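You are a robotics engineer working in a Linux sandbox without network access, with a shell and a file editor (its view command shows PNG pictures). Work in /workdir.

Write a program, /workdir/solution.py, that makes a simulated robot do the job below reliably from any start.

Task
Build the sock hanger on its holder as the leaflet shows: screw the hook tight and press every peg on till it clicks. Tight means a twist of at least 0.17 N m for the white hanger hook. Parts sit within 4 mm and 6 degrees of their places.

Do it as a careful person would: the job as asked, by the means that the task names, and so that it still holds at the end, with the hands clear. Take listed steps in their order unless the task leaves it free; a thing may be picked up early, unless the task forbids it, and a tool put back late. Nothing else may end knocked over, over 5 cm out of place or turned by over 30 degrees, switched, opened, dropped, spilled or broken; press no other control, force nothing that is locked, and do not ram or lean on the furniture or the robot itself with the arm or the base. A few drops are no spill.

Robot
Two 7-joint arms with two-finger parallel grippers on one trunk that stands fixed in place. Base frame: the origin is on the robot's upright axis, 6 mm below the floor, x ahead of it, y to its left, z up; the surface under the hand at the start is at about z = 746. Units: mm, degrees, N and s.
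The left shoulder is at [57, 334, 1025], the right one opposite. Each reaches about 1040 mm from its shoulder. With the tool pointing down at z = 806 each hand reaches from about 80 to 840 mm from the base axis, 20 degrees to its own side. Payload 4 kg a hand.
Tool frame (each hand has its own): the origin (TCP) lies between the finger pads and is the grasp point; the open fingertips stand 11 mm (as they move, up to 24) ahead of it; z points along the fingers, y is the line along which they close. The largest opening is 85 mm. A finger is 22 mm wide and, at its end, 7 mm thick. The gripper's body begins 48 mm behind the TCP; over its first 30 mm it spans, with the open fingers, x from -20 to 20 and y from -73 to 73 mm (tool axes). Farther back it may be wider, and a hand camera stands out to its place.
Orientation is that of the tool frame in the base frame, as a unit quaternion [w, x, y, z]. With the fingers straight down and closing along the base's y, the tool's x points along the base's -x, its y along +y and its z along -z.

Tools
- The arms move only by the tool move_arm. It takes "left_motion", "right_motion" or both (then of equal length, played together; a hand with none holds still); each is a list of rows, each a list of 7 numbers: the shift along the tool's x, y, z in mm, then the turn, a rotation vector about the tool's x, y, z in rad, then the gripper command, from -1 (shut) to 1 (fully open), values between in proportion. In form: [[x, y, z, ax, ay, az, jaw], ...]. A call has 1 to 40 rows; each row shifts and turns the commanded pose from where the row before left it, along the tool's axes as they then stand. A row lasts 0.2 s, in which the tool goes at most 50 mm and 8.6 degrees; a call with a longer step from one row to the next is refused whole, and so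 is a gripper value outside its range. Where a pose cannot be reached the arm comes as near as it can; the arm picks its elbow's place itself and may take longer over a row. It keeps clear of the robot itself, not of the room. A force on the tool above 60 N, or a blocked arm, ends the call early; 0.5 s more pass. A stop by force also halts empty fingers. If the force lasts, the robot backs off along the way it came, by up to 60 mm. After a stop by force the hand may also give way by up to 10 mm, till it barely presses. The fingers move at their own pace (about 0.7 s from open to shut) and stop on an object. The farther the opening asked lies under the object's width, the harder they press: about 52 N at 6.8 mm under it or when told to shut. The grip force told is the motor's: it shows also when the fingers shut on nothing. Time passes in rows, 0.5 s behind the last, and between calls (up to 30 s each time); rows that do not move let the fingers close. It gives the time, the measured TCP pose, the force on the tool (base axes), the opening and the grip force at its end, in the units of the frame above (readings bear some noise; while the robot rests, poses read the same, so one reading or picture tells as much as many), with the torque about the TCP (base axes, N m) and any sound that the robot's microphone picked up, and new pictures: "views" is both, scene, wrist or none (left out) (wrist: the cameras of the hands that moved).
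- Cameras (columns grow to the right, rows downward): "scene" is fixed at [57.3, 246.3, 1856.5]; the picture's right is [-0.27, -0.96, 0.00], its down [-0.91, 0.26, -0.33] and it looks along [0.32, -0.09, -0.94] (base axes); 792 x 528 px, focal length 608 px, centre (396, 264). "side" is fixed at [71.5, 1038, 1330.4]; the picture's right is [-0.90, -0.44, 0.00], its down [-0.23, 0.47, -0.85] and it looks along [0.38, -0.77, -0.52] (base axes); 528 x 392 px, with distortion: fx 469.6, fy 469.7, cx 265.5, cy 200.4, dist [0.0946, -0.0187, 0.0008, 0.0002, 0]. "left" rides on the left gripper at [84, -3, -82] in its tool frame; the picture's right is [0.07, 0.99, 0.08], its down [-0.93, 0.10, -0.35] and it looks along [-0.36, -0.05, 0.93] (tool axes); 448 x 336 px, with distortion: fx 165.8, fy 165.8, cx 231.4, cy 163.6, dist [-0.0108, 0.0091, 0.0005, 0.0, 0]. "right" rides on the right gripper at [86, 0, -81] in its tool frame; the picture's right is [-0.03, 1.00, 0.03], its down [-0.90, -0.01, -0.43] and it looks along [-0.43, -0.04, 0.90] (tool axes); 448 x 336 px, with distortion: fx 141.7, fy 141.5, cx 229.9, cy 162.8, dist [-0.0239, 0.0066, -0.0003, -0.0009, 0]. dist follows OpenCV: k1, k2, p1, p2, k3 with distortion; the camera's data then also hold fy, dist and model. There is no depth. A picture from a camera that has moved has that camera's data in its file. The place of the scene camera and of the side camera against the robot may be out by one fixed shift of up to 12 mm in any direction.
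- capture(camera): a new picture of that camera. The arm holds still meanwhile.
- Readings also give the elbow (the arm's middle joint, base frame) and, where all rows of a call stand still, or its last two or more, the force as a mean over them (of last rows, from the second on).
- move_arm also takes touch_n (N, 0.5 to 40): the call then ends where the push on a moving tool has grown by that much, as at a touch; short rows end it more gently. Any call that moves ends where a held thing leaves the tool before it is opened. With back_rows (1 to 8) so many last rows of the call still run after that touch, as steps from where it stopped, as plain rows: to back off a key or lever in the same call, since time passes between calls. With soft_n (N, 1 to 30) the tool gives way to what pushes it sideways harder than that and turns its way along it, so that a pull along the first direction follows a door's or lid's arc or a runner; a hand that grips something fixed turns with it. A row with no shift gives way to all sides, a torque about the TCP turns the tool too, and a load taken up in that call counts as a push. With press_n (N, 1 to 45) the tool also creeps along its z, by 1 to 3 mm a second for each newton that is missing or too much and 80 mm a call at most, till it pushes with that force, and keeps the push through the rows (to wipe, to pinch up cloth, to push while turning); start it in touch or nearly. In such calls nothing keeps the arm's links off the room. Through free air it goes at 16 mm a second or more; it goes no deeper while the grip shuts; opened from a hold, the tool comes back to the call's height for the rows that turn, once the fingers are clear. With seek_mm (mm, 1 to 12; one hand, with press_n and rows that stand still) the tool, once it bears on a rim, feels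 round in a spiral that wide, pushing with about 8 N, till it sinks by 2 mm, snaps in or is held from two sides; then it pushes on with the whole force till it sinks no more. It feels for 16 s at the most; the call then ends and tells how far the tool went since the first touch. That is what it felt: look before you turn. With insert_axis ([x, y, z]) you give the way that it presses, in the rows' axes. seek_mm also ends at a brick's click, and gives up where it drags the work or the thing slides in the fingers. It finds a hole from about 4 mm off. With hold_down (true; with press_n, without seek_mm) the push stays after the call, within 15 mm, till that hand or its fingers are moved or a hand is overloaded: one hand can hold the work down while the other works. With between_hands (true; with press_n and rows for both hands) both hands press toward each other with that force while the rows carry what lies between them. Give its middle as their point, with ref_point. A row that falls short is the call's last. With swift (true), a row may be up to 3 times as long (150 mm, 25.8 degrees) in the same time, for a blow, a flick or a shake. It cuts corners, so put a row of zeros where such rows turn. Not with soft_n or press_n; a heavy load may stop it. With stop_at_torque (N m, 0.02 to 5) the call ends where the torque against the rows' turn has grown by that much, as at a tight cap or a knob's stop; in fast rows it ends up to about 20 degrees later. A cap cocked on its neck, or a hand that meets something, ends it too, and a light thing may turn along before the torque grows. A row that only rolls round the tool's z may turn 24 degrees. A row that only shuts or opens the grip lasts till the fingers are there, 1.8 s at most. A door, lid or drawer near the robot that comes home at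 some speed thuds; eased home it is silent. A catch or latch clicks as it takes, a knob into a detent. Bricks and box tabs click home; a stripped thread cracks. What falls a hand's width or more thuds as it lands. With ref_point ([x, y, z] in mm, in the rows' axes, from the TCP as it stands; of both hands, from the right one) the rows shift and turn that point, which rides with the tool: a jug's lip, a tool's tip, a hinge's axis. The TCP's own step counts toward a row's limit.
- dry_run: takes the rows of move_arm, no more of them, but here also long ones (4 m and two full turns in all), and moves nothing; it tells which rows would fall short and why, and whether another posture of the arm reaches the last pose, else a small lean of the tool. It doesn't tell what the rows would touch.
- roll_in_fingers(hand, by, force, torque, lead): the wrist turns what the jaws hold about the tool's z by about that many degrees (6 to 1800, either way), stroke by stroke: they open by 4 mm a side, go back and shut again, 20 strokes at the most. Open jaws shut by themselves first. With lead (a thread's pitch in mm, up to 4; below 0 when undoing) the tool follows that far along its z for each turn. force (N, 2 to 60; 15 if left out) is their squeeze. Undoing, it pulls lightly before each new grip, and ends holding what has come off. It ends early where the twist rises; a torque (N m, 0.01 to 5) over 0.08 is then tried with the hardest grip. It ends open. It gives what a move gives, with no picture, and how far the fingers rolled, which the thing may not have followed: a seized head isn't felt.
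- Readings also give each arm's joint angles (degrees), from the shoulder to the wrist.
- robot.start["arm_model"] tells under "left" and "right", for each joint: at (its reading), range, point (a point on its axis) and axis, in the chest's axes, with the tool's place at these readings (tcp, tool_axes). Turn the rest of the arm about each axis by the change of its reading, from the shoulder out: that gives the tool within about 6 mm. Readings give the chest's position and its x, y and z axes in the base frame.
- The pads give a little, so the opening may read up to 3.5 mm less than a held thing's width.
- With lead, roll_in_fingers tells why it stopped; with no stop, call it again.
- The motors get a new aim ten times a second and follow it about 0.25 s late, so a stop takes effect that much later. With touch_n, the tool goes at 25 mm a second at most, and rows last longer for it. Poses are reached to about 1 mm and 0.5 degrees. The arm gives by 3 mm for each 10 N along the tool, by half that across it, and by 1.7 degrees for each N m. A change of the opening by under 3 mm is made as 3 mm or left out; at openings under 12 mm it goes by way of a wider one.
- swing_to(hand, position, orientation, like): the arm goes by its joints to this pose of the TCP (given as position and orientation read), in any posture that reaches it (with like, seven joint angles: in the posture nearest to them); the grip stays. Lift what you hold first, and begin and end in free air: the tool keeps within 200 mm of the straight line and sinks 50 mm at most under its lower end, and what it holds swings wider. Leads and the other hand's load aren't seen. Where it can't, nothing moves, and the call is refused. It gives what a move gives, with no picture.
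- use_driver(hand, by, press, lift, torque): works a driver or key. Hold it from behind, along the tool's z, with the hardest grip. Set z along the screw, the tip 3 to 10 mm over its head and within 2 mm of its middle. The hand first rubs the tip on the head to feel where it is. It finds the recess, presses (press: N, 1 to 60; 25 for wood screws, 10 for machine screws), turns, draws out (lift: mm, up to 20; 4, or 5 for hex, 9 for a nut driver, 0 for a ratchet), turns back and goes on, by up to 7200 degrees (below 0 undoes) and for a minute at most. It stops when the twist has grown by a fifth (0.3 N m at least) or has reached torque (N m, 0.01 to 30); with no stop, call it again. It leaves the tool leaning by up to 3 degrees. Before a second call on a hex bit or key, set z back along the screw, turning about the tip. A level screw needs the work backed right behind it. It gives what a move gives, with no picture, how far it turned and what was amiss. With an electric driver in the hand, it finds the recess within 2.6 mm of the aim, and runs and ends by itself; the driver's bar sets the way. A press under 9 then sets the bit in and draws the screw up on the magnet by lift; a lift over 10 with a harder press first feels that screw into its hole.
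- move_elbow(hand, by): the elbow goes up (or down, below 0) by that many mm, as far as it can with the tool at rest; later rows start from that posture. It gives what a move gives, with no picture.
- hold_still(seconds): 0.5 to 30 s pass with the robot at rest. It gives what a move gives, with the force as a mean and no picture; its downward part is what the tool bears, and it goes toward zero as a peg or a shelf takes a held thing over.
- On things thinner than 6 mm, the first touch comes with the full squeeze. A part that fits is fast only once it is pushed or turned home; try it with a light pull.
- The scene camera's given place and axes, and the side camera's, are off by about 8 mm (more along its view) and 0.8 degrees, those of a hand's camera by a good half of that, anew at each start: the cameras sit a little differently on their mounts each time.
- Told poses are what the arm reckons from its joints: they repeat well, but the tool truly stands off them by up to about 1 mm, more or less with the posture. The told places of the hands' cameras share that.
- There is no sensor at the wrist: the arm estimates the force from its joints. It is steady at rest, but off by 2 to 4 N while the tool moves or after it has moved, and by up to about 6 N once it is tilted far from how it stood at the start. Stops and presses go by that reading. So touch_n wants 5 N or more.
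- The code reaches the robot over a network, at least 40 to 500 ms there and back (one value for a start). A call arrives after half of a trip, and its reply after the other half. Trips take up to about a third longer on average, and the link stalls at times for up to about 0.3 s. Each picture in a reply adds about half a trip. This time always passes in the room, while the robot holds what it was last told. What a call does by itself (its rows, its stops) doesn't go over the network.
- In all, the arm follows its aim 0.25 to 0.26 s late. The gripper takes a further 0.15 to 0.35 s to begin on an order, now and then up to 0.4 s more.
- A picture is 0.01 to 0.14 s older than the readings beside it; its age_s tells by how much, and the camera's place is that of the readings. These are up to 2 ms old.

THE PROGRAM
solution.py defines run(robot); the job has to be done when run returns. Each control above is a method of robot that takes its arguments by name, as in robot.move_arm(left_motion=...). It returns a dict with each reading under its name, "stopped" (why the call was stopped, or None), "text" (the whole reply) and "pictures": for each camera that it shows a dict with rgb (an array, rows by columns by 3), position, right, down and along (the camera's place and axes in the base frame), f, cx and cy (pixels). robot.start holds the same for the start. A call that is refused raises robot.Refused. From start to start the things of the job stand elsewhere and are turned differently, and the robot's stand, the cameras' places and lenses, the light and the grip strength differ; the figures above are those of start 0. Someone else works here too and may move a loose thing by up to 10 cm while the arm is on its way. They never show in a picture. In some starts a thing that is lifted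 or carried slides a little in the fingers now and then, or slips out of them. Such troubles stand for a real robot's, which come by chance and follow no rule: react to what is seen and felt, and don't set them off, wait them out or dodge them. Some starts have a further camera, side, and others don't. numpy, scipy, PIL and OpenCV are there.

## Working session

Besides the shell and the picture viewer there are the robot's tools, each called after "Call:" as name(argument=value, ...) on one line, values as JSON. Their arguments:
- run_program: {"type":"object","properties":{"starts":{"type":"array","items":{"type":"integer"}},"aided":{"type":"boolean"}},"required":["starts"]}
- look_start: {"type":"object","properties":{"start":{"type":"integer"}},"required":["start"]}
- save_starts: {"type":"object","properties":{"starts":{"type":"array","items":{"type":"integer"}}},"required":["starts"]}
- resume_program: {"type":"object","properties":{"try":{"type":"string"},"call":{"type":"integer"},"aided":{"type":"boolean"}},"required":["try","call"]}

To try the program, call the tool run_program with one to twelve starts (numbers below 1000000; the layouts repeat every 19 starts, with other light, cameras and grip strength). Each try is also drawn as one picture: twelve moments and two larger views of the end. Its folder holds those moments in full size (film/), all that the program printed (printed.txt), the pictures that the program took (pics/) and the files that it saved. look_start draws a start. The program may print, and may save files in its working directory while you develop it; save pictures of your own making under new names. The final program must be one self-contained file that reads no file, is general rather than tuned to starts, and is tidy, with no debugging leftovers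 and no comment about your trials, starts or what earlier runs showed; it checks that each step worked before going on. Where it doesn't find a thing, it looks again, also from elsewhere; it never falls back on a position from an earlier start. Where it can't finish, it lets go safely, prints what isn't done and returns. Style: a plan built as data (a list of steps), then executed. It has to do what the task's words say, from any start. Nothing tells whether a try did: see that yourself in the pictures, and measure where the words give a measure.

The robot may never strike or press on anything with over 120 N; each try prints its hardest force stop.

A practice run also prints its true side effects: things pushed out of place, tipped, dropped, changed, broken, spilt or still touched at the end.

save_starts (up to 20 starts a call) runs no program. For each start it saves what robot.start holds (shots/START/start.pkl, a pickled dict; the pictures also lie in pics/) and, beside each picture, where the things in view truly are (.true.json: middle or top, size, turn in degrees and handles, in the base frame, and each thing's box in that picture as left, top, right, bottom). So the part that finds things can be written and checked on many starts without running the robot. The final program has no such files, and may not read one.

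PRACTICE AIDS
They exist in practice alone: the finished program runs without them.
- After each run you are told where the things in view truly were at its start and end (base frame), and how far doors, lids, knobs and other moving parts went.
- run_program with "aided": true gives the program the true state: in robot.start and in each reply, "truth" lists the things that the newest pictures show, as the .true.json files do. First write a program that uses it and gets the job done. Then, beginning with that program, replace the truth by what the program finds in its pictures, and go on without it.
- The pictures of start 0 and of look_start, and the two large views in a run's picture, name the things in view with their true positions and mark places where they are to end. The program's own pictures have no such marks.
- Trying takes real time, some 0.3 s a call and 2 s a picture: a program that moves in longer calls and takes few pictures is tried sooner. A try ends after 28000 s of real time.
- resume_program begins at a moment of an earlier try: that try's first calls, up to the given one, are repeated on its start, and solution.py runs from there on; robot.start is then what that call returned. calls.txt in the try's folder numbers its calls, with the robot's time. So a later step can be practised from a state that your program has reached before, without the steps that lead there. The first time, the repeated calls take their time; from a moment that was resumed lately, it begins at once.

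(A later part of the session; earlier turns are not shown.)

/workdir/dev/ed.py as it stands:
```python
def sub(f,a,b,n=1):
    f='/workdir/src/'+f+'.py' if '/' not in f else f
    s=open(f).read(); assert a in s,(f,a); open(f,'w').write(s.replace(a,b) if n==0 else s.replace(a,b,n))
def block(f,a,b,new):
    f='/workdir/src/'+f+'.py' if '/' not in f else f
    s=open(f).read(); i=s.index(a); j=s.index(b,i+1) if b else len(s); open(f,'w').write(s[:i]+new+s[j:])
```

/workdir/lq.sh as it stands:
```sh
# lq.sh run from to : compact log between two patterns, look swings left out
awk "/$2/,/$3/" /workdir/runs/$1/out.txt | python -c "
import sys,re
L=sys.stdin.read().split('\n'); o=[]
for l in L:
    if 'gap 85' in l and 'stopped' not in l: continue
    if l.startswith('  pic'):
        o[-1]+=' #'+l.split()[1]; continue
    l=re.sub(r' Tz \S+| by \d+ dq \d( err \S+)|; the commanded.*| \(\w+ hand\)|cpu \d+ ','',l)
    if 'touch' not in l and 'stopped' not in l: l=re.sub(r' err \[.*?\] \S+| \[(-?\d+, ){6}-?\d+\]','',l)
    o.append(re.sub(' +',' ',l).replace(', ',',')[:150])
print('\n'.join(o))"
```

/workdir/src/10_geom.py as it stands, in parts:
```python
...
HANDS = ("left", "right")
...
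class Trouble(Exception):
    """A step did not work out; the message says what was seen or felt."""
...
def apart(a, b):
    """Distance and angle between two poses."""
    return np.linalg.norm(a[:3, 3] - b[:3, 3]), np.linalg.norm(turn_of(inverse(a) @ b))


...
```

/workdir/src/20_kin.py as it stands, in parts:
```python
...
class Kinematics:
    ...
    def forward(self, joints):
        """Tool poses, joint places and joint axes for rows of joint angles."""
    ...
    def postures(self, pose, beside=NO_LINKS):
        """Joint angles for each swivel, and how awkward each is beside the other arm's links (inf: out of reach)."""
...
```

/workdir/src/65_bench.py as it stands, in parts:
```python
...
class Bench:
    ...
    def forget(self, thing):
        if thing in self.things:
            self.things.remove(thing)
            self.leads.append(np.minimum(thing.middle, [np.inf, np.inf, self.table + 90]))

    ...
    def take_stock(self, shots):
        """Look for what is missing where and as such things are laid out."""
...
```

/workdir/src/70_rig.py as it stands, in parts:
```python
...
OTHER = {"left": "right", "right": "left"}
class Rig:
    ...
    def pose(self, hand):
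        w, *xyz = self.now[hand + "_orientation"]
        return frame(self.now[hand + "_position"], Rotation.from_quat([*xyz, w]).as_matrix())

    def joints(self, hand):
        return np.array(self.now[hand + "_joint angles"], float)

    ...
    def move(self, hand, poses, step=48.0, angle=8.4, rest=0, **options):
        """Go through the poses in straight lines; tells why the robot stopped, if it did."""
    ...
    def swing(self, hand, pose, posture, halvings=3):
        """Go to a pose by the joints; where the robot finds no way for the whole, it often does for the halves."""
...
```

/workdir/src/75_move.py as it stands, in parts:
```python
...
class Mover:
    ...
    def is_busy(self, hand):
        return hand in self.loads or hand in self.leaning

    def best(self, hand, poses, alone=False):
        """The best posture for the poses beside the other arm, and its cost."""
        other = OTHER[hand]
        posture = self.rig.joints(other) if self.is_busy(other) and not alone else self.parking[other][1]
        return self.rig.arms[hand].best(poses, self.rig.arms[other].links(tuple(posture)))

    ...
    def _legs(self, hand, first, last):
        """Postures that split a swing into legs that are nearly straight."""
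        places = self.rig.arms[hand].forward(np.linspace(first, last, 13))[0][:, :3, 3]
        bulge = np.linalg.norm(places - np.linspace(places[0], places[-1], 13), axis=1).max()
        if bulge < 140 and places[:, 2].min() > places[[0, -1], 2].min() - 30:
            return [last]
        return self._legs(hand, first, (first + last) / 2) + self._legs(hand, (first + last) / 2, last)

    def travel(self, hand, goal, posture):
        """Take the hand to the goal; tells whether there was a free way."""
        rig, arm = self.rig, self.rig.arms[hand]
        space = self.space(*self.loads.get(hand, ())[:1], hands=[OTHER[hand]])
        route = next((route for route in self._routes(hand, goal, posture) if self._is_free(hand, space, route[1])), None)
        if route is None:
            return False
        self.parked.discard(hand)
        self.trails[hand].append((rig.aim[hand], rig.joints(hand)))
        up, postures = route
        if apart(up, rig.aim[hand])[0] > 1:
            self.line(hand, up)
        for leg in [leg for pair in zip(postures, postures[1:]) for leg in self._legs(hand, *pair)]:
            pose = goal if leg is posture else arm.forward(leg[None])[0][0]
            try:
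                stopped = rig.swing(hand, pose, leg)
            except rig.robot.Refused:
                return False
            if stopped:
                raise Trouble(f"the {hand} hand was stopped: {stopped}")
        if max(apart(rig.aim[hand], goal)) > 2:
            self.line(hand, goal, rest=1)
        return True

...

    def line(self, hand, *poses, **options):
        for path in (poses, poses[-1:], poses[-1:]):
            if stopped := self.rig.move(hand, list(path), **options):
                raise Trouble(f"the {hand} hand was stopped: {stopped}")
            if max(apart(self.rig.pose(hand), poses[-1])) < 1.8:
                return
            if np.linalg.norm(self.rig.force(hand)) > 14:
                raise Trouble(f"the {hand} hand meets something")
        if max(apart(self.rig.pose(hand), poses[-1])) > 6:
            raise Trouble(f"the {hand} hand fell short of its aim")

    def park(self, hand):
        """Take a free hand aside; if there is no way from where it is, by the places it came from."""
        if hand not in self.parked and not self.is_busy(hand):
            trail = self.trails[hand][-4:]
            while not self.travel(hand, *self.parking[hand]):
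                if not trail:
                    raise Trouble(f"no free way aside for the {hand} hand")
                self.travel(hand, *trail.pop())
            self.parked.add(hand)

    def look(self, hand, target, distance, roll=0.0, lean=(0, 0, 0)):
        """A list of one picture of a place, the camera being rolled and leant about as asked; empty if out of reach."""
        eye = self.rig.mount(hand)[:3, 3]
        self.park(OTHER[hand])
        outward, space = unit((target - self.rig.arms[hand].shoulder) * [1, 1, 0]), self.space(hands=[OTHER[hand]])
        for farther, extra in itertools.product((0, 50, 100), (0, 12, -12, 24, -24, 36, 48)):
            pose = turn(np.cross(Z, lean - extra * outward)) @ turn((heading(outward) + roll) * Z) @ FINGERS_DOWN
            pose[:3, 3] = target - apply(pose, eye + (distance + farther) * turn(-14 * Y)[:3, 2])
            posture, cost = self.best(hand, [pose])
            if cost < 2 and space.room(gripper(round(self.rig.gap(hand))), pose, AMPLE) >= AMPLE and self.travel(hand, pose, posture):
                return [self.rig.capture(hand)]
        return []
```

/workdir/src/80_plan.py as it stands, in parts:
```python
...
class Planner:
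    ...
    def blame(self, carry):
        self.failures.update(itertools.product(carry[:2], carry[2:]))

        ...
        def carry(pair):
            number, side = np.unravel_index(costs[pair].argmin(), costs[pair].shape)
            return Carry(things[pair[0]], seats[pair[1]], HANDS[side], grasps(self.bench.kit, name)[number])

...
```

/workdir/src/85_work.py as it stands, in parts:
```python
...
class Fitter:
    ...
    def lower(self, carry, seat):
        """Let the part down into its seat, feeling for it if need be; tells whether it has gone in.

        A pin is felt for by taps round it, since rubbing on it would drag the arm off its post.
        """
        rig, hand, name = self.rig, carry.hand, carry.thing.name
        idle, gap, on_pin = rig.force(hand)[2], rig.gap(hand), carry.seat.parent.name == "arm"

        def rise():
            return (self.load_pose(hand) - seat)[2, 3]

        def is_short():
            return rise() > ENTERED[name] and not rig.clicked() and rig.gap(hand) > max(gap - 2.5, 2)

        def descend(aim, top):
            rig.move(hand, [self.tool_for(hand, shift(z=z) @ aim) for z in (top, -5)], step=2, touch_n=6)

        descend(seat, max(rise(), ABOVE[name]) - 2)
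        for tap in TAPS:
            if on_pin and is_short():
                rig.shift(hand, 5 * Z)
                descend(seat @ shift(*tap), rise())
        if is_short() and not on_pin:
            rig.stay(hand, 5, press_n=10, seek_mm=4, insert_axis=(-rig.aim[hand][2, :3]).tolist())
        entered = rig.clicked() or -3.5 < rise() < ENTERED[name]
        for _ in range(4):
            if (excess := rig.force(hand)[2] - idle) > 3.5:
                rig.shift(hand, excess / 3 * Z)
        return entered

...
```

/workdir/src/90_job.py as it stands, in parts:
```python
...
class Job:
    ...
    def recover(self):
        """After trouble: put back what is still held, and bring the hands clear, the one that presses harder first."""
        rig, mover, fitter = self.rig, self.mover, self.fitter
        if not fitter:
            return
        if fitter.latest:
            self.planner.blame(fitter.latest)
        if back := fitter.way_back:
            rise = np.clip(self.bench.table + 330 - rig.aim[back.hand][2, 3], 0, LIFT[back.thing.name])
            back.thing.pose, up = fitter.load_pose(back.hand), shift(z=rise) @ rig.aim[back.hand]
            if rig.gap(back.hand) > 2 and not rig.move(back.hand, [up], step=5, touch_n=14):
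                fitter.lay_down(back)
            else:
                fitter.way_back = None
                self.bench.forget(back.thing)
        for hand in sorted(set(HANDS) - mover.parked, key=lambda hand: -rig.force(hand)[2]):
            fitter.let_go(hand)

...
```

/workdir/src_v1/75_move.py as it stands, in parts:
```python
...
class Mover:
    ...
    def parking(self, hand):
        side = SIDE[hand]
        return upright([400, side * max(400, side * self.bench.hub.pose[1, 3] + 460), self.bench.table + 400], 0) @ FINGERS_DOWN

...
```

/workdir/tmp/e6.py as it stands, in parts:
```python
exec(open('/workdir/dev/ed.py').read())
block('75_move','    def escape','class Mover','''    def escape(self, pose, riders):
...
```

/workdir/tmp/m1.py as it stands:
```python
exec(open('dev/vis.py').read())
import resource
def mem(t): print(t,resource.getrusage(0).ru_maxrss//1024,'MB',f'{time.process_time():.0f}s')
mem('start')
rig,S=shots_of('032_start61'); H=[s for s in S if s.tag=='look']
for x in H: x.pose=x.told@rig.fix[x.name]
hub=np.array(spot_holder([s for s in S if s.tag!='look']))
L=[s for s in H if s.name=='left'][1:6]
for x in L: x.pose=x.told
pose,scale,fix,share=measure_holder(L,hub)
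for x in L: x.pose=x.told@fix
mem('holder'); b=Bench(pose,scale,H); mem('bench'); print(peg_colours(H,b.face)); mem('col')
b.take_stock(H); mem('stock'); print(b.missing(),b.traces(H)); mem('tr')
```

```bash
cd /workdir && python sm.py '032_start64' 'arm' | cut -c1-200; sh lq.sh 032_start64 'STEP fit arm 3 0' 'STEP fit arm 4' | grep -v swing | cut -c1-150 | head -32; sh lq.sh 032_start64 'STEP fit arm 6 0' 'STEP fit arm 6 2' | grep -v swing | cut -c1-150;  grep -B6 'right hand fell short' runs/032_start64/out.txt | cut -c1-160
```

```text
== 032_start64
fit arm 1 0 18s r0w8 !! the right hand was stopped: stopped (right hand): the held 
fit arm 1 1 104s L L L L L L L L L L L L l12w8 T-0.6
fit arm 2 0 47s l0w8 SEEK T0.8[0.2 0.7 0.8 -1.0 0.1 4.6]
fit arm 3 0 20s l0w8 !! the left hand meets something
fit arm 3 1 11s l12w8 !! the fingers shut to 12.9 mm, which is not the arm's width
fit arm 3 2 28s l12w8 T-0.1
fit arm 4 0 29s l0w8 T1.2
fit arm 5 0 26s l12w8 T-0.1
fit arm 6 0 14s r12w8 !! the arm or a thing near it is not where it was seen
fit arm 6 1 174s L L L L l83w17SPOT L L L r0w8 !! the right hand fell short of its aim T-1.0[0.7 2.7 -1.0 0.4 -0.0 -0.3]
fit arm 6 2 164s L L L L l90w17SPOT L L L r0w8 SEEK T-1.6
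STEP fit arm 3 0 call 113
 > choose left at [668.4,79.3,751.0] to [399.6,21.1,830.4] hub tilt 0 w 8
 300 move l [458 66 900] F[-1.7,1.2,-0.2] gap 18.6 
 301 move l [458 66 935] F[-0.5,1.6,0.5] gap 18.6 
 > confirm true[0.1,6.7,-6.0] 0 t90 [-0.7,-0.1,-0.0,0.0,0.0,0.3] q0.45 [-0.1,0.2,0.0,0.1,-0.0,0.0] q0.43
 316 move l [668 104 768] err [1.3,0.2,6.1] 0.6 F[-1.2,1.9,7.1] gap 18.6 touch_n=9 
 317 move l [668 104 768] err [2.8,0.4,5.6] 1.0 F[0.5,1.4,13.6] gap 19.4 touch_n=9 
 318 move l [668 104 768] err [4.0,0.4,5.4] 0.4 F[4.0,3.4,19.3] gap 19.4 touch_n=9 
Could not fit arm 3 yet: the left hand meets something
 320 move l [672 104 818] F[0.5,1.9,-0.4] gap 18.6 
STEP fit arm 3 1 call 121
 > choose left at [668.3,80.0,751.0] to [414.6,11.9,830.4] hub tilt 12 w 8
 324 move l [665 104 802] F[0.6,1.8,-0.3] gap 18.6 
 > confirm true[-1.0,7.1,-5.9] 0 t90 [1.1,-3.4,0.0,-0.2,0.0,0.2] q0.45 [-0.0,0.0,0.0,-0.0,-0.0,-0.1] q0.44
 328 move l [665 97 770] err [1.2,-0.3,2.7] 0.8 F[-1.2,1.3,4.4] gap 18.6 touch_n=9 
 329 move l [665 97 770] err [1.3,0.0,2.7] 0.4 F[-1.0,1.4,7.9] gap 18.6 touch_n=9 
 330 move l [665 97 770] err [1.4,-0.1,2.6] 0.1 F[-0.4,1.5,11.0] gap 18.6 touch_n=9 
 332 move l [666 97 772] F[-1.1,1.4,12.8] gap 12.9 
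Could not fit arm 3 yet: the fingers shut to 12.9 mm,which is not the arm's width
 333 move l [666 96 774] F[-0.5,1.2,0.7] gap 24.3 
 335 move l [666 96 819] F[-1.5,0.9,-1.4] gap 24.3 
STEP fit arm 3 2 call 130
 > choose left at [305.6,330.2,750.9] to [399.6,21.1,830.4] hub tilt 12 w 8
 339 move l [663 97 810] F[-1.2,0.1,0.6] gap 18.2 
 > confirm true[0.3,0.1,-0.9] 1 t0 [0.2,-0.2,-0.0,0.2,0.1,0.1] q0.71 [0.1,-0.1,0.0,-0.2,-0.0,-0.3] q0.63
 347 move l [287 333 770] err [-0.0,1.1,0.2] 0.2 F[0.6,0.9,1.2] gap 18.2 touch_n=9 
 348 move l [287 334 770] F[0.4,1.1,1.3] gap 8.0 
 351 move l [287 333 820] err [0.8,-0.5,0.2] 0.4 F[-0.4,0.5,1.1] gap 8.0 touch_n=10 
 352 move l [288 332 925] F[1.0,1.0,0.2] gap 8.0 
 358 move l [360 -1 890] F[0.1,0.8,0.2] gap 8.0  #46
 > sight_load true[-0.1,0.8,-0.9] 0 t0 [-0.4,0.9,-0.0,0.0,0.2,0.0] q0.92
 > sight [-0.2,-0.4,1.3] q0.97
STEP fit arm 6 0 call 175
 > choose right at [664.9,78.9,751.0] to [414.6,11.9,830.4] hub tilt 12 w 8
 431 move r [ 400 -422 1146] F[0.5,-0.3,1.6] gap 18.6 
 > confirm true[-1.0,6.7,-5.9] 0 t90 [0.4,-3.5,0.0,-0.1,0.0,4.1] q0.45 [-0.0,-1.2,0.0,-0.8,0.0,1.2] q0.30
Could not fit arm 6 yet: the arm or a thing near it is not where it was seen
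 445 move r [665 86 860] F[0.3,-0.9,-1.2] gap 19.4 
STEP fit arm 6 1 call 180
 > search_round [661.5,78.4,751.0] [] arm true[-0.5,0.4,-0.7] 0 t90 False
 > choose left at [668.7,79.5,745.5] to [413.9,0.0,969.9] holder tilt 83 w 17
 490 move l [644 -9 880] F[0.1,1.9,0.3] gap 28.1 
 503 move l [655 68 823] F[-0.8,1.7,-0.1] gap 28.1 
 507 move l [663 44 769] err [-0.4,0.2,0.1] 0.2 F[-1.2,1.2,1.6] gap 28.1 touch_n=11 
 509 move l [662 45 769] F[-1.2,1.0,1.6] gap 12.9 
 512 move l [655 52 811] err [0.3,-0.4,-0.1] 0.2 F[0.0,1.5,-0.4] gap 12.9 touch_n=11 
 514 move l [655 52 986] F[-1.7,1.0,0.1] gap 12.9 
 527 move l [316 26 975] F[-1.6,1.3,3.6] gap 12.9  #59 #60 #61
 > choose right at [350.7,0.8,976.8] to [414.6,11.9,830.4] hub tilt 0 w 8
 578 move r [ 197 -36 1004] F[2.2,0.0,-1.6] gap 18.6 
 579 move r [ 197 -36 1074] F[0.2,0.5,-2.8] gap 18.6 
 580 move r [ 197 -36 1074] F[-0.2,0.6,-2.4] gap 18.6 
 581 move r [ 197 -36 1074] F[0.6,-0.3,-3.3] gap 18.6 
Could not fit arm 6 yet: the right hand fell short of its aim
 583 move l [ 316 26 1025] err [-0.4,0.1,0.3] 0.2 F[-1.7,0.5,1.2] gap 12.9 touch_n=14 
 609 move l [477 352 822] F[-1.3,0.3,0.4] gap 12.9 
 615 move l [477 352 767] err [-0.8,-0.6,2.6] 0.5 F[0.7,1.0,3.3] gap 12.9 touch_n=6 stopped in row 29: the force on 
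 > lower True [0.7,2.7,-1.0,0.4,-0.0,-0.3]
 616 move l [477 352 770] F[0.9,0.6,2.8] gap 23.9 
 618 move l [477 352 815] F[0.5,0.5,0.7] gap 23.9 
 620 move l [477 351 860] F[-2.3,-0.2,0.3] gap 23.9 
STEP fit arm 6 2 call 227

  pic 61 look
 > choose right at [350.7, 0.8, 976.8] to [414.6, 11.9, 830.4] hub tilt 0 w 8
  578 move r [ 197  -36 1004] err [0.0, 0.0, -0.1] 0.0 F[2.2, 0.0, -1.6] Tz 0.06 gap 18.6 
  579 move r [ 197  -36 1074] err [-0.5, -1.6, -13.1] 0.1 F[0.2, 0.5, -2.8] Tz -0.16 gap 18.6 
  580 move r [ 197  -36 1074] err [-0.2, -2.6, -11.9] 0.5 F[-0.2, 0.6, -2.4] Tz -0.18 gap 18.6 
  581 move r [ 197  -36 1074] err [-0.3, -2.2, -10.8] 0.5 F[0.6, -0.3, -3.3] Tz 0.03 gap 18.6 
Could not fit arm 6 yet: the right hand fell short of its aim
```

```bash
cd /workdir && cat > tmp/e.py <<'EOF'
exec(open('dev/ed.py').read())
sub('75_move','''        self.trails[hand].append((rig.aim[hand], rig.joints(hand)))
''','')
block('75_move','        if apart(up, rig.aim[hand])[0] > 1:','    def line(self','''        stopped = apart(up, rig.aim[hand])[0] > 1 and rig.move(hand, [up], rest=1)
        if not stopped and apart(up, rig.pose(hand))[0] < 6:
            with suppress(rig.robot.Refused):
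                for leg in [leg for pair in zip(postures, postures[1:]) for leg in self._legs(hand, *pair)]:
                    stopped = stopped or rig.swing(hand, goal if leg is posture else arm.forward(leg[None])[0][0], leg)
                stopped = stopped or max(apart(rig.aim[hand], goal)) > 2 and rig.move(hand, [goal], rest=1)
        if stopped:
            raise Trouble(f"the {hand} hand was stopped: {stopped}")
        return max(apart(rig.pose(hand), goal)) < 6

    def go(self, hand, goal, posture):
        """Travel to a goal; if there is no way from where the hand is, back by the places from which it has just looked."""
        while not self.travel(hand, goal, posture):
            if not self.trails[hand]:
                raise Trouble(f"no free way for the {hand} hand")
            self.travel(hand, *self.trails[hand].pop())
        self.trails[hand].clear()

    def approach(self, hand, *poses):
        """Go to the first pose, in a posture that suits the others too."""
        self.park(OTHER[hand])
        posture, cost = self.best(hand, poses)
        if not np.isfinite(cost):
            raise Trouble(f"the place is out of the {hand} hand's reach")
        self.go(hand, poses[0], posture)

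''')
block('75_move','    def park(self','    def look(self','''    def park(self, hand):
        if hand not in self.parked and not self.is_busy(hand):
            self.go(hand, *self.parking[hand])
            self.parked.add(hand)

''')
sub('75_move','''self.travel(hand, pose, posture):
                return [''','''self.travel(hand, pose, posture):
                self.trails[hand].append((pose, posture))
                return [''')
sub('75_move','"""Take the hand to the goal; tells whether there was a free way."""','"""Take the hand to the goal; tells whether it got there."""')
sub('85_work','if is_short() and not on_pin:','if is_short() and carry.seat.parent is self.bench.hub:')
sub('90_job','''        if fitter.latest:
            self.planner.blame(fitter.latest)
''','')
sub('90_job','''        for hand in sorted(set(HANDS) - mover.parked''','''        if fitter.latest:
            self.planner.blame(fitter.latest)
            if not fitter.latest.thing.seat:
                self.bench.forget(fitter.latest.thing)
        for hand in sorted(set(HANDS) - mover.parked''')
EOF
python tmp/e.py; sh lq.sh 032_start39 'STEP press on outer peg 4 0' 'STEP press on outer peg 5' | grep -E '>|STEP|Could|snap' | cut -c1-150;  sh lq.sh 032_start38 'STEP press on outer peg 2 0' 'STEP press on outer peg 3' | grep -E '>|STEP|Could|snap|left the' | cut -c1-150; python sm.py '032_start60' 'arm 3' | cut -c1-200; grep -h 'confirm' runs/032_start60/out.txt | sed -n 3p | cut -c1-200
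```

```text
STEP press on outer peg 4 0 call 597
 > choose right at [485.5,-372.3,796.6] to [733.8,-73.2,868.5] arm tilt 24 w 19
 > confirm true[-50.3,-1.3,0.8] 2 t0 [-0.2,0.1,-0.0,0.5,0.0,-1.2] q0.80
 > sight_load true[-45.3,-0.6,-14.2] 0 t0 [0.1,-0.0,0.0,-0.0,1.0,-0.0] q0.51
 > sight skew 0.2 true[0.2,-0.0,-1.4] -0 t0 [-0.4,-0.5,0.2] q0.95
 > lower True [0.4,0.3,4.8,0.0,-0.4,0.0]
 > press 16.0 False [-0.3,0.3,0.8]
 > hold left at [618.4,131.0,825.9] to [613.0,131.0,868.5] arm tilt 24 w 0
 > sight skew -0.2 true[0.3,0.1,-1.4] -0 t2 [-0.1,0.0,0.0] q0.98
 > check true[-43.7,0.4,-0.9] 1 t2 [-0.1,0.0,0.0] q0.98
 > press 10.0 False [0.8,0.5,5.3]
 > press 48.0 False [1.3,0.5,8.8]
 > sight skew 0.8 true[0.2,-0.1,-1.4] 0 t0 [-0.5,0.0,0.8] q0.94
 > check true[-45.1,-0.8,-5.3] 1 t0 [-0.5,0.0,0.8] q0.94 [-0.5,0.0,-0.2,-0.2,-0.1,-0.4] q0.62
Could not press on outer peg 4 yet: the peg seems 4.8 mm and 1 degrees off its seat
STEP press on outer peg 4 1 call 635
 > search_round [732.9,-77.0,830.6] [] peg true[-44.2,-2.8,-0.1] 2 t0 True
 > hold right at [732.8,-75.5,825.6] to [734.3,-71.9,868.5] arm tilt 24 w 0
 > sight skew 1.1 true[-0.0,-0.6,-1.4] 0 t0 [0.0,0.0,0.3] q0.50
 > check true[-44.1,-0.7,-0.9] 0 t0 [0.0,0.0,0.3] q0.50 [0.1,0.1,-0.0,0.1,0.1,-0.1] q0.81
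 > press 16.0 False [2.4,0.9,12.5]
 > hold left at [496.0,64.1,825.9] to [493.5,59.3,868.5] arm tilt 24 w 0
 > sight skew 0.3 true[-0.1,0.4,-1.4] -0 t2 [0.5,-0.0,-0.1] q0.91
 > check true[0.2,0.9,-0.9] -0 t2 [0.5,-0.0,-0.1] q0.91
 > press 10.0 False [0.5,-0.0,5.4]
 1472 move r [735 -70 892] F[-2.4,-0.7,16.6] gap 0.0 heard: snap
 > press 48.0 True [2.4,2.3,15.6]
STEP press on outer peg 5 0 call 683
STEP press on outer peg 2 0 call 563
 > choose left at [605.7,-72.7,793.9] to [579.8,225.5,868.4] arm tilt 12 w 20
 > confirm true[0.8,0.7,0.1] 2 t0 [-0.9,1.8,-0.0,0.3,-0.0,-2.1] q0.97
 1356-1359 swing l [579 221 977] by 138 dq 105 err 220.2 gap 0.0 [17,27,0,85,10,59,-49] stopped: the held thing left the tool
Could not press on outer peg 2 yet: the left hand was stopped: stopped: the held thing left the tool
STEP press on outer peg 2 1 call 572 #87 #88 #89 #90
 > search_round [627.1,4.1,836.2] [] peg true[-1.0,-3.3,0.8] -0 t90 False
 > choose left at [640.1,119.6,761.4] to [331.3,232.2,868.4] arm tilt 24 w 13
 > confirm true[-0.4,-3.4,0.0] -1 t90 [0.8,-0.6,-0.0,-0.3,-0.1,1.1] q0.60
Could not press on outer peg 2 yet: the peg has left the fingers
STEP press on outer peg 2 2 call 592 #92 #93 #94 #95
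 > search_round [640.5,119.6,824.7] [] peg true[0.9,-0.8,-0.4] 0 t86 False
 > choose right at [606.7,121.1,753.3] to [344.4,160.0,1130.5] holder tilt 122 w 17
 > choose left at [349.5,162.1,1086.1] to [456.1,300.8,868.4] arm tilt 12 w 20
 > confirm true[-0.6,-0.5,0.9] 0 t3 [-0.1,0.4,0.0,-0.7,-0.0,2.8] q0.92
 > sight_load true[0.1,-0.8,0.3] -1 t2 [-1.7,0.1,-0.0,0.0,2.8,0.0] q0.87 [0.2,-0.0,0.9,0.0,2.1,0.0] q0.80 [-1.3,0.0,-1.5,0.1,0.7,0.0] q0.78
 > sight skew 0.3 true[0.9,-0.4,-0.7] 0 t0 [-0.1,0.0,-0.4] q0.96
 > lower True [1.2,0.1,0.5,-0.1,-0.1,0.0]
 > press 16.0 False [1.2,0.6,7.3]
 > hold right at [324.6,96.3,824.1] to [327.3,91.4,868.4] arm tilt 0 w 0
 > sight skew -0.3 true[-1.6,-0.2,-0.7] -0 t2 [-0.1,0.0,0.1] q1.00
 > check true[-1.6,-0.1,-0.1] -0 t2 [-0.1,0.0,0.1] q1.00
 > press 10.0 False [0.3,0.4,3.7]
 1650 move l [461 304 874] F[2.2,-0.9,27.1] gap 20.0 heard: snap
 > press 48.0 True [4.9,-0.1,13.1]
 > sight skew -0.2 true[1.0,-0.6,-0.7] -0 t2 [0.1,-0.1,-0.5] q0.97
 > check true[0.9,0.9,-0.1] -0 t2 [0.1,-0.1,-0.5] q0.97
STEP press on outer peg 3 0 call 685
== 032_start60
fit arm 3 0 20s l0w7 !! the arm or a thing near it is not where it was seen
fit arm 3 1 97s L L L L L L L L l12w7 T-0.5
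 > confirm true[-79.6, 5.5, 0.4] 172 t0 [-0.2, 4.8, -0.0, -0.0, 0.0, 3.4] q0.10 [-0.9, 1.5, 0.0, -0.3, 0.0, 4.7] q0.21
```

```bash
cd /workdir && export OMP_NUM_THREADS=1; cat >> tmp/m1.py <<'EOF'
EOF
sed -i 's/^b.take_stock(H); mem/_so=seeds_of\ndef seeds_of(c,l,cell,*a):\n    r=_so(c,l,cell,*a); print(c,round(l),round(cell,1),len(r)); return r\nshow([np.hstack([pic(s),(np.dstack([s.paint("plastic")]*3)*255).astype(np.uint8)])[::2,::2] for s in H[6:10]+H[16:18]],2)\nb.take_stock(H); mem/' tmp/m1.py; python tmp/m1.py; cat tmp/k2.py
```

```text
start 96 MB 0s
holder 220 MB 1s
bench 220 MB 4s
('yellow', 'pink')
col 220 MB 4s
warm 747 5.0 3933
teal 740 2.5 2781
plastic 750 5.0 3350
plastic 773 5.0 4018
stock 1235 MB 23s
[] []
tr 1235 MB 23s
exec(open('dev/vis.py').read())
from lay import truth
_rating=rating; Q={}
def rating(t,*a): Q[t]=_rating(t,*a); return Q[t]
runs=(RUNS+[r.split('/')[1] for r in sorted(glob.glob('runs/01[5-6]*'))]) if len(sys.argv)<3 else sys.argv[2:]
for run in runs[int(sys.argv[1])::2]:
    if run in RUNS: rig,S,hub,sc=calibrated(run); H=[s for s in S if s.name in HANDS and s.tag!='start']
    else:
        rig,S=shots_of(run); H=[s for s in S if s.tag=='look' and 'things' not in s.rec]; c=[s.rec for s in S if 'things' in s.rec][0]; hub,sc=c['things'][0][2],c['scale']
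        for s in H: s.pose=s.told@rig.fix[s.name]
    b=Bench(hub,sc,H); t=time.time(); Q.clear(); b.take_stock(H); h=b.named('hook')
    print(run,f'{time.time()-t:.0f}s',b.missing(),{n:np.round(sorted(Q[t] for t in b.named(n))[:2],2).tolist() for n in('rack','arm','peg','hook')},h and strength_at('plastic',apply(h[0].pose,h[0].shape.core),b.views(H,h[0])).mean().round(2),'false',round(max([q for t,q in Q.items() if t.name=='hook' and not any(map(t.overlaps,h))]+[0]),2))
```

View /workdir/tmp/a.png

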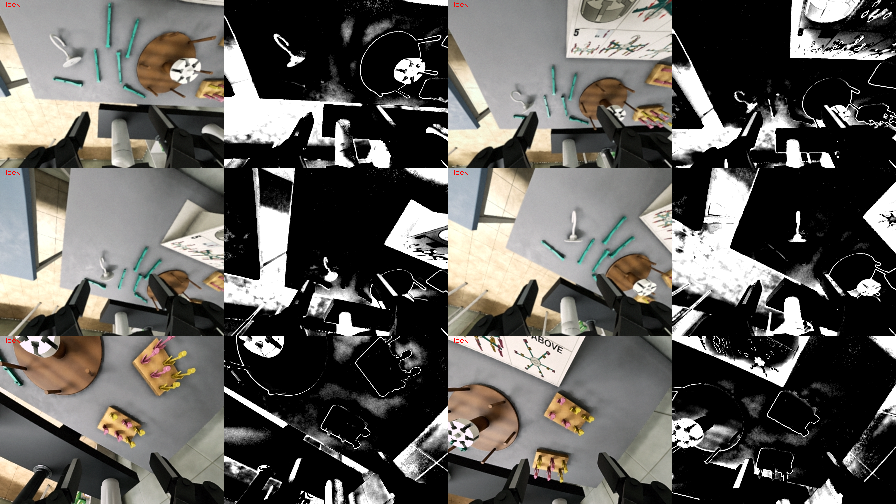

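```bash
cd /workdir && export OMP_NUM_THREADS=1; cat src/40_fit.py; python - <<'EOF'
s=open('/workdir/tmp/m1.py').read()
s=s.replace('b.take_stock(H); mem','''def wr(n):
    f=globals()[n]
    def g(*a,**k):
        m=resource.getrusage(0).ru_maxrss; r=f(*a,**k); m2=resource.getrusage(0).ru_maxrss
        if m2>m+20000: print(n,m//1024,m2//1024)
        return r
    globals()[n]=g
for n in ('strength_at','seen','rating','scattered','heights','thinned','sample'): wr(n)
b.take_stock(H); mem''')
exec(s)
EOF
```

```text
# ---------------------------------------------------------------- fitting shapes to pictures

FINE = 3


def contour(shot, local, fine):
    return cv2.convexHull(np.round(((shot.pixels(local) + 0.5) * fine - 0.5) * 16).astype(np.int32))


def cover(shot, solids):
    """Mask of convex solids, FINE times finer than the picture."""
    mask = np.zeros(shot.size[::-1] * FINE, np.uint8)
    for local in map(shot.local, solids):
        if local[:, 2].min() > 5:
            cv2.fillConvexPoly(mask, contour(shot, local, FINE), 1, shift=4)
    return mask


def heights(shot, solids):
    """A screen: for each pixel the top of the highest solid there, which may hide all that is lower; else zero."""
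    image = np.zeros(shot.size[::-1], np.float32)
    for solid in sorted(solids, key=lambda points: points[:, 2].max()):
        local = shot.local(solid)
        if local[:, 2].mean() > 10:
            cv2.fillConvexPoly(image, contour(shot, local, 1), solid[:, 2].max(), shift=4)
    return image


def lookup(image, uv, fine=1):
    cells = np.clip(((uv + 0.5) * fine).astype(int), 0, np.array(image.shape[::-1]) - 1)
    return image[cells[..., 1], cells[..., 0]]


def trace(shot, loop, pitch=1.5):
    """Points evenly spaced in the picture along a closed loop, with their outward normals there."""
    loop = np.vstack([loop, loop[:1]])
    uv = shot.project(loop)
    way = np.r_[0, np.cumsum(np.linalg.norm(np.diff(uv, axis=0), axis=1) + 1e-9)]
    at = np.arange(pitch / 2, way[-1], pitch)
    edge = np.searchsorted(way, at) - 1
    step = loop[edge + 1] - loop[edge]
    points = loop[edge] + step * ((at - way[edge]) / np.diff(way)[edge])[:, None]
    along = unit(shot.project(points + 0.01 * step) - shot.project(points))
    sense = np.sign((uv[:-1, 0] * uv[1:, 1] - uv[1:, 0] * uv[:-1, 1]).sum())
    return points, sense * along[:, ::-1] * [1, -1]


def outline(shot, solids):
    """Points and normals of the outline of a union of convex solids."""
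    traces = [trace(shot, solid[cv2.convexHull(shot.project(solid).astype(np.float32), returnPoints=False)[:, 0]])
              for solid in solids]
    points, normals = (np.vstack(part) for part in zip(*traces))
    uv, own = shot.project(points), cover(shot, solids)
    keep = lookup(own, uv + normals, FINE) + lookup(own, uv + 2.5 * normals, FINE) == 0
    return points[keep], normals[keep]


def in_sight(shot, points, normals, screen):
    """Those outline points that nothing in the screen hides."""
    local = shot.local(points)
    uv = shot.pixels(local)
    keep = shot.shows(uv, 4) & (local[:, 2] > 20)
    for reach in (-2.5, 0, 2.5):
        keep &= lookup(screen, uv + reach * normals) < points[:, 2] + 1
    return points[keep], normals[keep]


class Edges:
    """Where the picture's edges of a colour lie along the normals of outline points."""

    STEP = 0.5

    def __init__(self, shot, points, normals, colour, reach):
        self.shot, self.asked = shot, len(points)
        offsets = np.arange(-reach - 2, reach + 2.01, self.STEP)
        uv = shot.project(points)
        line = uv[:, None] + offsets[:, None] * normals[:, None]
        rgb, paint = sample(shot.rgb, line), sample(shot.paint(colour), line)
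        change = np.roll(rgb, 1, 1) - np.roll(rgb, -1, 1)
        light = change.mean(2)
        tint = np.linalg.norm(change - light[..., None], axis=2)
        inside, outside = np.roll(paint, 3, 1), np.roll(paint, -3, 1)
        if colour == "white":
            slope, gate = np.hypot(light, tint), inside * np.where(light > 0, 1.0, 0.5)
        elif colour == "plastic":
            slope, gate = np.hypot(light, 2 * tint), ramp(inside - outside, -0.4, 0.6)
        elif colour == "black":
            slope, gate = np.maximum(-light, 0), ramp(np.roll(rgb.max(2), 3, 1), 140, 90)
        else:
            slope, gate = np.hypot(0.35 * light, tint), ramp(inside - outside, 0.1, 0.6)
        peak = (slope >= np.roll(slope, 1, 1)) & (slope > np.roll(slope, -1, 1)) & (np.abs(offsets) <= reach)
        score = peak * gate * np.sqrt(np.maximum(slope - 3, 0)) * (1 - 0.5 * (offsets / reach) ** 2)
        rows = np.flatnonzero(score.max(1, initial=0) > 0.6)
        best = score[rows].argmax(1)
        around = best[:, None] + np.arange(-2, 3)
        weights = np.maximum(slope[rows[:, None], around] - 0.6 * slope[rows, best][:, None], 0)
        self.offsets = (weights * offsets[around]).sum(1) / weights.sum(1)
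        self.points, self.normals = points[rows], normals[rows]
        self.found = uv[rows] + self.offsets[:, None] * self.normals

    def misfit(self, local):
        """Pixels by which the points, given in the camera's frame, stand outside the found edges."""
        return ((self.shot.pixels(local) - self.found) * self.normals).sum(1)


def solve(misfit, values, spreads, width):
    """A robust Gauss-Newton step; `spreads` say how far each value may stray from zero."""
    spreads, errors = np.asarray(spreads, float), misfit(values)
    slopes = np.stack([(misfit(values + step) - errors) * 1e3 for step in np.diag(spreads * 1e-3)], 1)
    strayed, move = values / spreads, np.zeros(len(values))
    for scale in (4, 2, 1, 1, 1):
        weighted = slopes.T / (1 + ((errors + slopes @ move) / (scale * width)) ** 2) ** 2
        move = -np.linalg.solve(weighted @ slopes + np.eye(len(values)), weighted @ errors + strayed)
    return values + move * spreads


def adjust(features, place, spreads, views, reaches, camera=lambda values, shot: shot.pose):
    """Move a model till its outlines lie on the edges in the (shot, screen) views.

    `place(values)` is the model's pose, `camera(values, shot)` the camera's, and `features(shot, pose)` lists the
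    outlines as (points, normals, colour); black ones belong to the hand. Each view may be off a little, and each
    colour may bleed a little. Gives the values and the share of the outlines that found an edge.
    """
    count = len(spreads)
    spreads = np.r_[spreads, [0.35] * 3 * len(views), [0.25] * 3]
    values = np.zeros(len(spreads))
    for reach in reaches:
        pose, found = place(values[:count]), []
        for view, (shot, screen) in enumerate(views):
            shot.pose = camera(values[:count], shot)
            for kind, (points, normals, colour) in enumerate(features(shot, pose)):
                edges = Edges(shot, *((points, normals) if colour == "black" else in_sight(shot, points, normals, screen)),
                              colour, reach)
                found.append((edges, view, kind, None if colour == "black" else apply(np.linalg.inv(pose), edges.points)))

        def misfit(trial):
            model, offsets, bleeds = place(trial[:count]), trial[count:-3].reshape(-1, 3), trial[-3:]
            eyes = [inverse(camera(trial[:count], shot)) for shot, _ in views]
            return np.concatenate([
                edges.misfit(apply(eyes[view], edges.points if own is None else apply(model, own) + offsets[view])) + bleeds[kind]
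                for edges, view, kind, own in found])

        values = solve(misfit, values, spreads, max(0.4, reach / 4))
    return values[:count], (np.abs(misfit(values)) < 0.9).sum() / max(sum(edges.asked for edges, *_ in found), 8)


start 96 MB 0s
holder 220 MB 1s
bench 220 MB 4s
('yellow', 'pink')
col 220 MB 4s
thinned 230 255
warm 747 5.0 3933
seen 255 276
strength_at 255 323
teal 740 2.5 2781
plastic 750 5.0 3350
plastic 773 5.0 4018
stock 1235 MB 25s
[] []
tr 1235 MB 25s
```

```bash
cd /workdir && export OMP_NUM_THREADS=1; python - <<'EOF'
s=open('/workdir/tmp/m1.py').read()
s=s.replace('b.take_stock(H); mem','''M=[resource.getrusage(0).ru_maxrss]
def prof(fr,ev,arg):
    if ev=='return' and 'workdir' in fr.f_code.co_filename:
        m=resource.getrusage(0).ru_maxrss
        if m>M[0]+60000: print(fr.f_code.co_name,fr.f_back.f_code.co_name,fr.f_back.f_back.f_code.co_name,m//1024); M[0]=m
sys.setprofile(prof)
b.take_stock(H); sys.setprofile(None); mem''')
exec(s)
EOF
```

```text
start 95 MB 0s
holder 220 MB 2s
bench 220 MB 4s
('yellow', 'pink')
col 220 MB 4s
warm 747 5.0 3933
pixels seen strength_at 279
distance bulk __get__ 1234
teal 740 2.5 2781
plastic 750 5.0 3350
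plastic 773 5.0 4018
stock 1234 MB 30s
[] []
tr 1234 MB 30s
```

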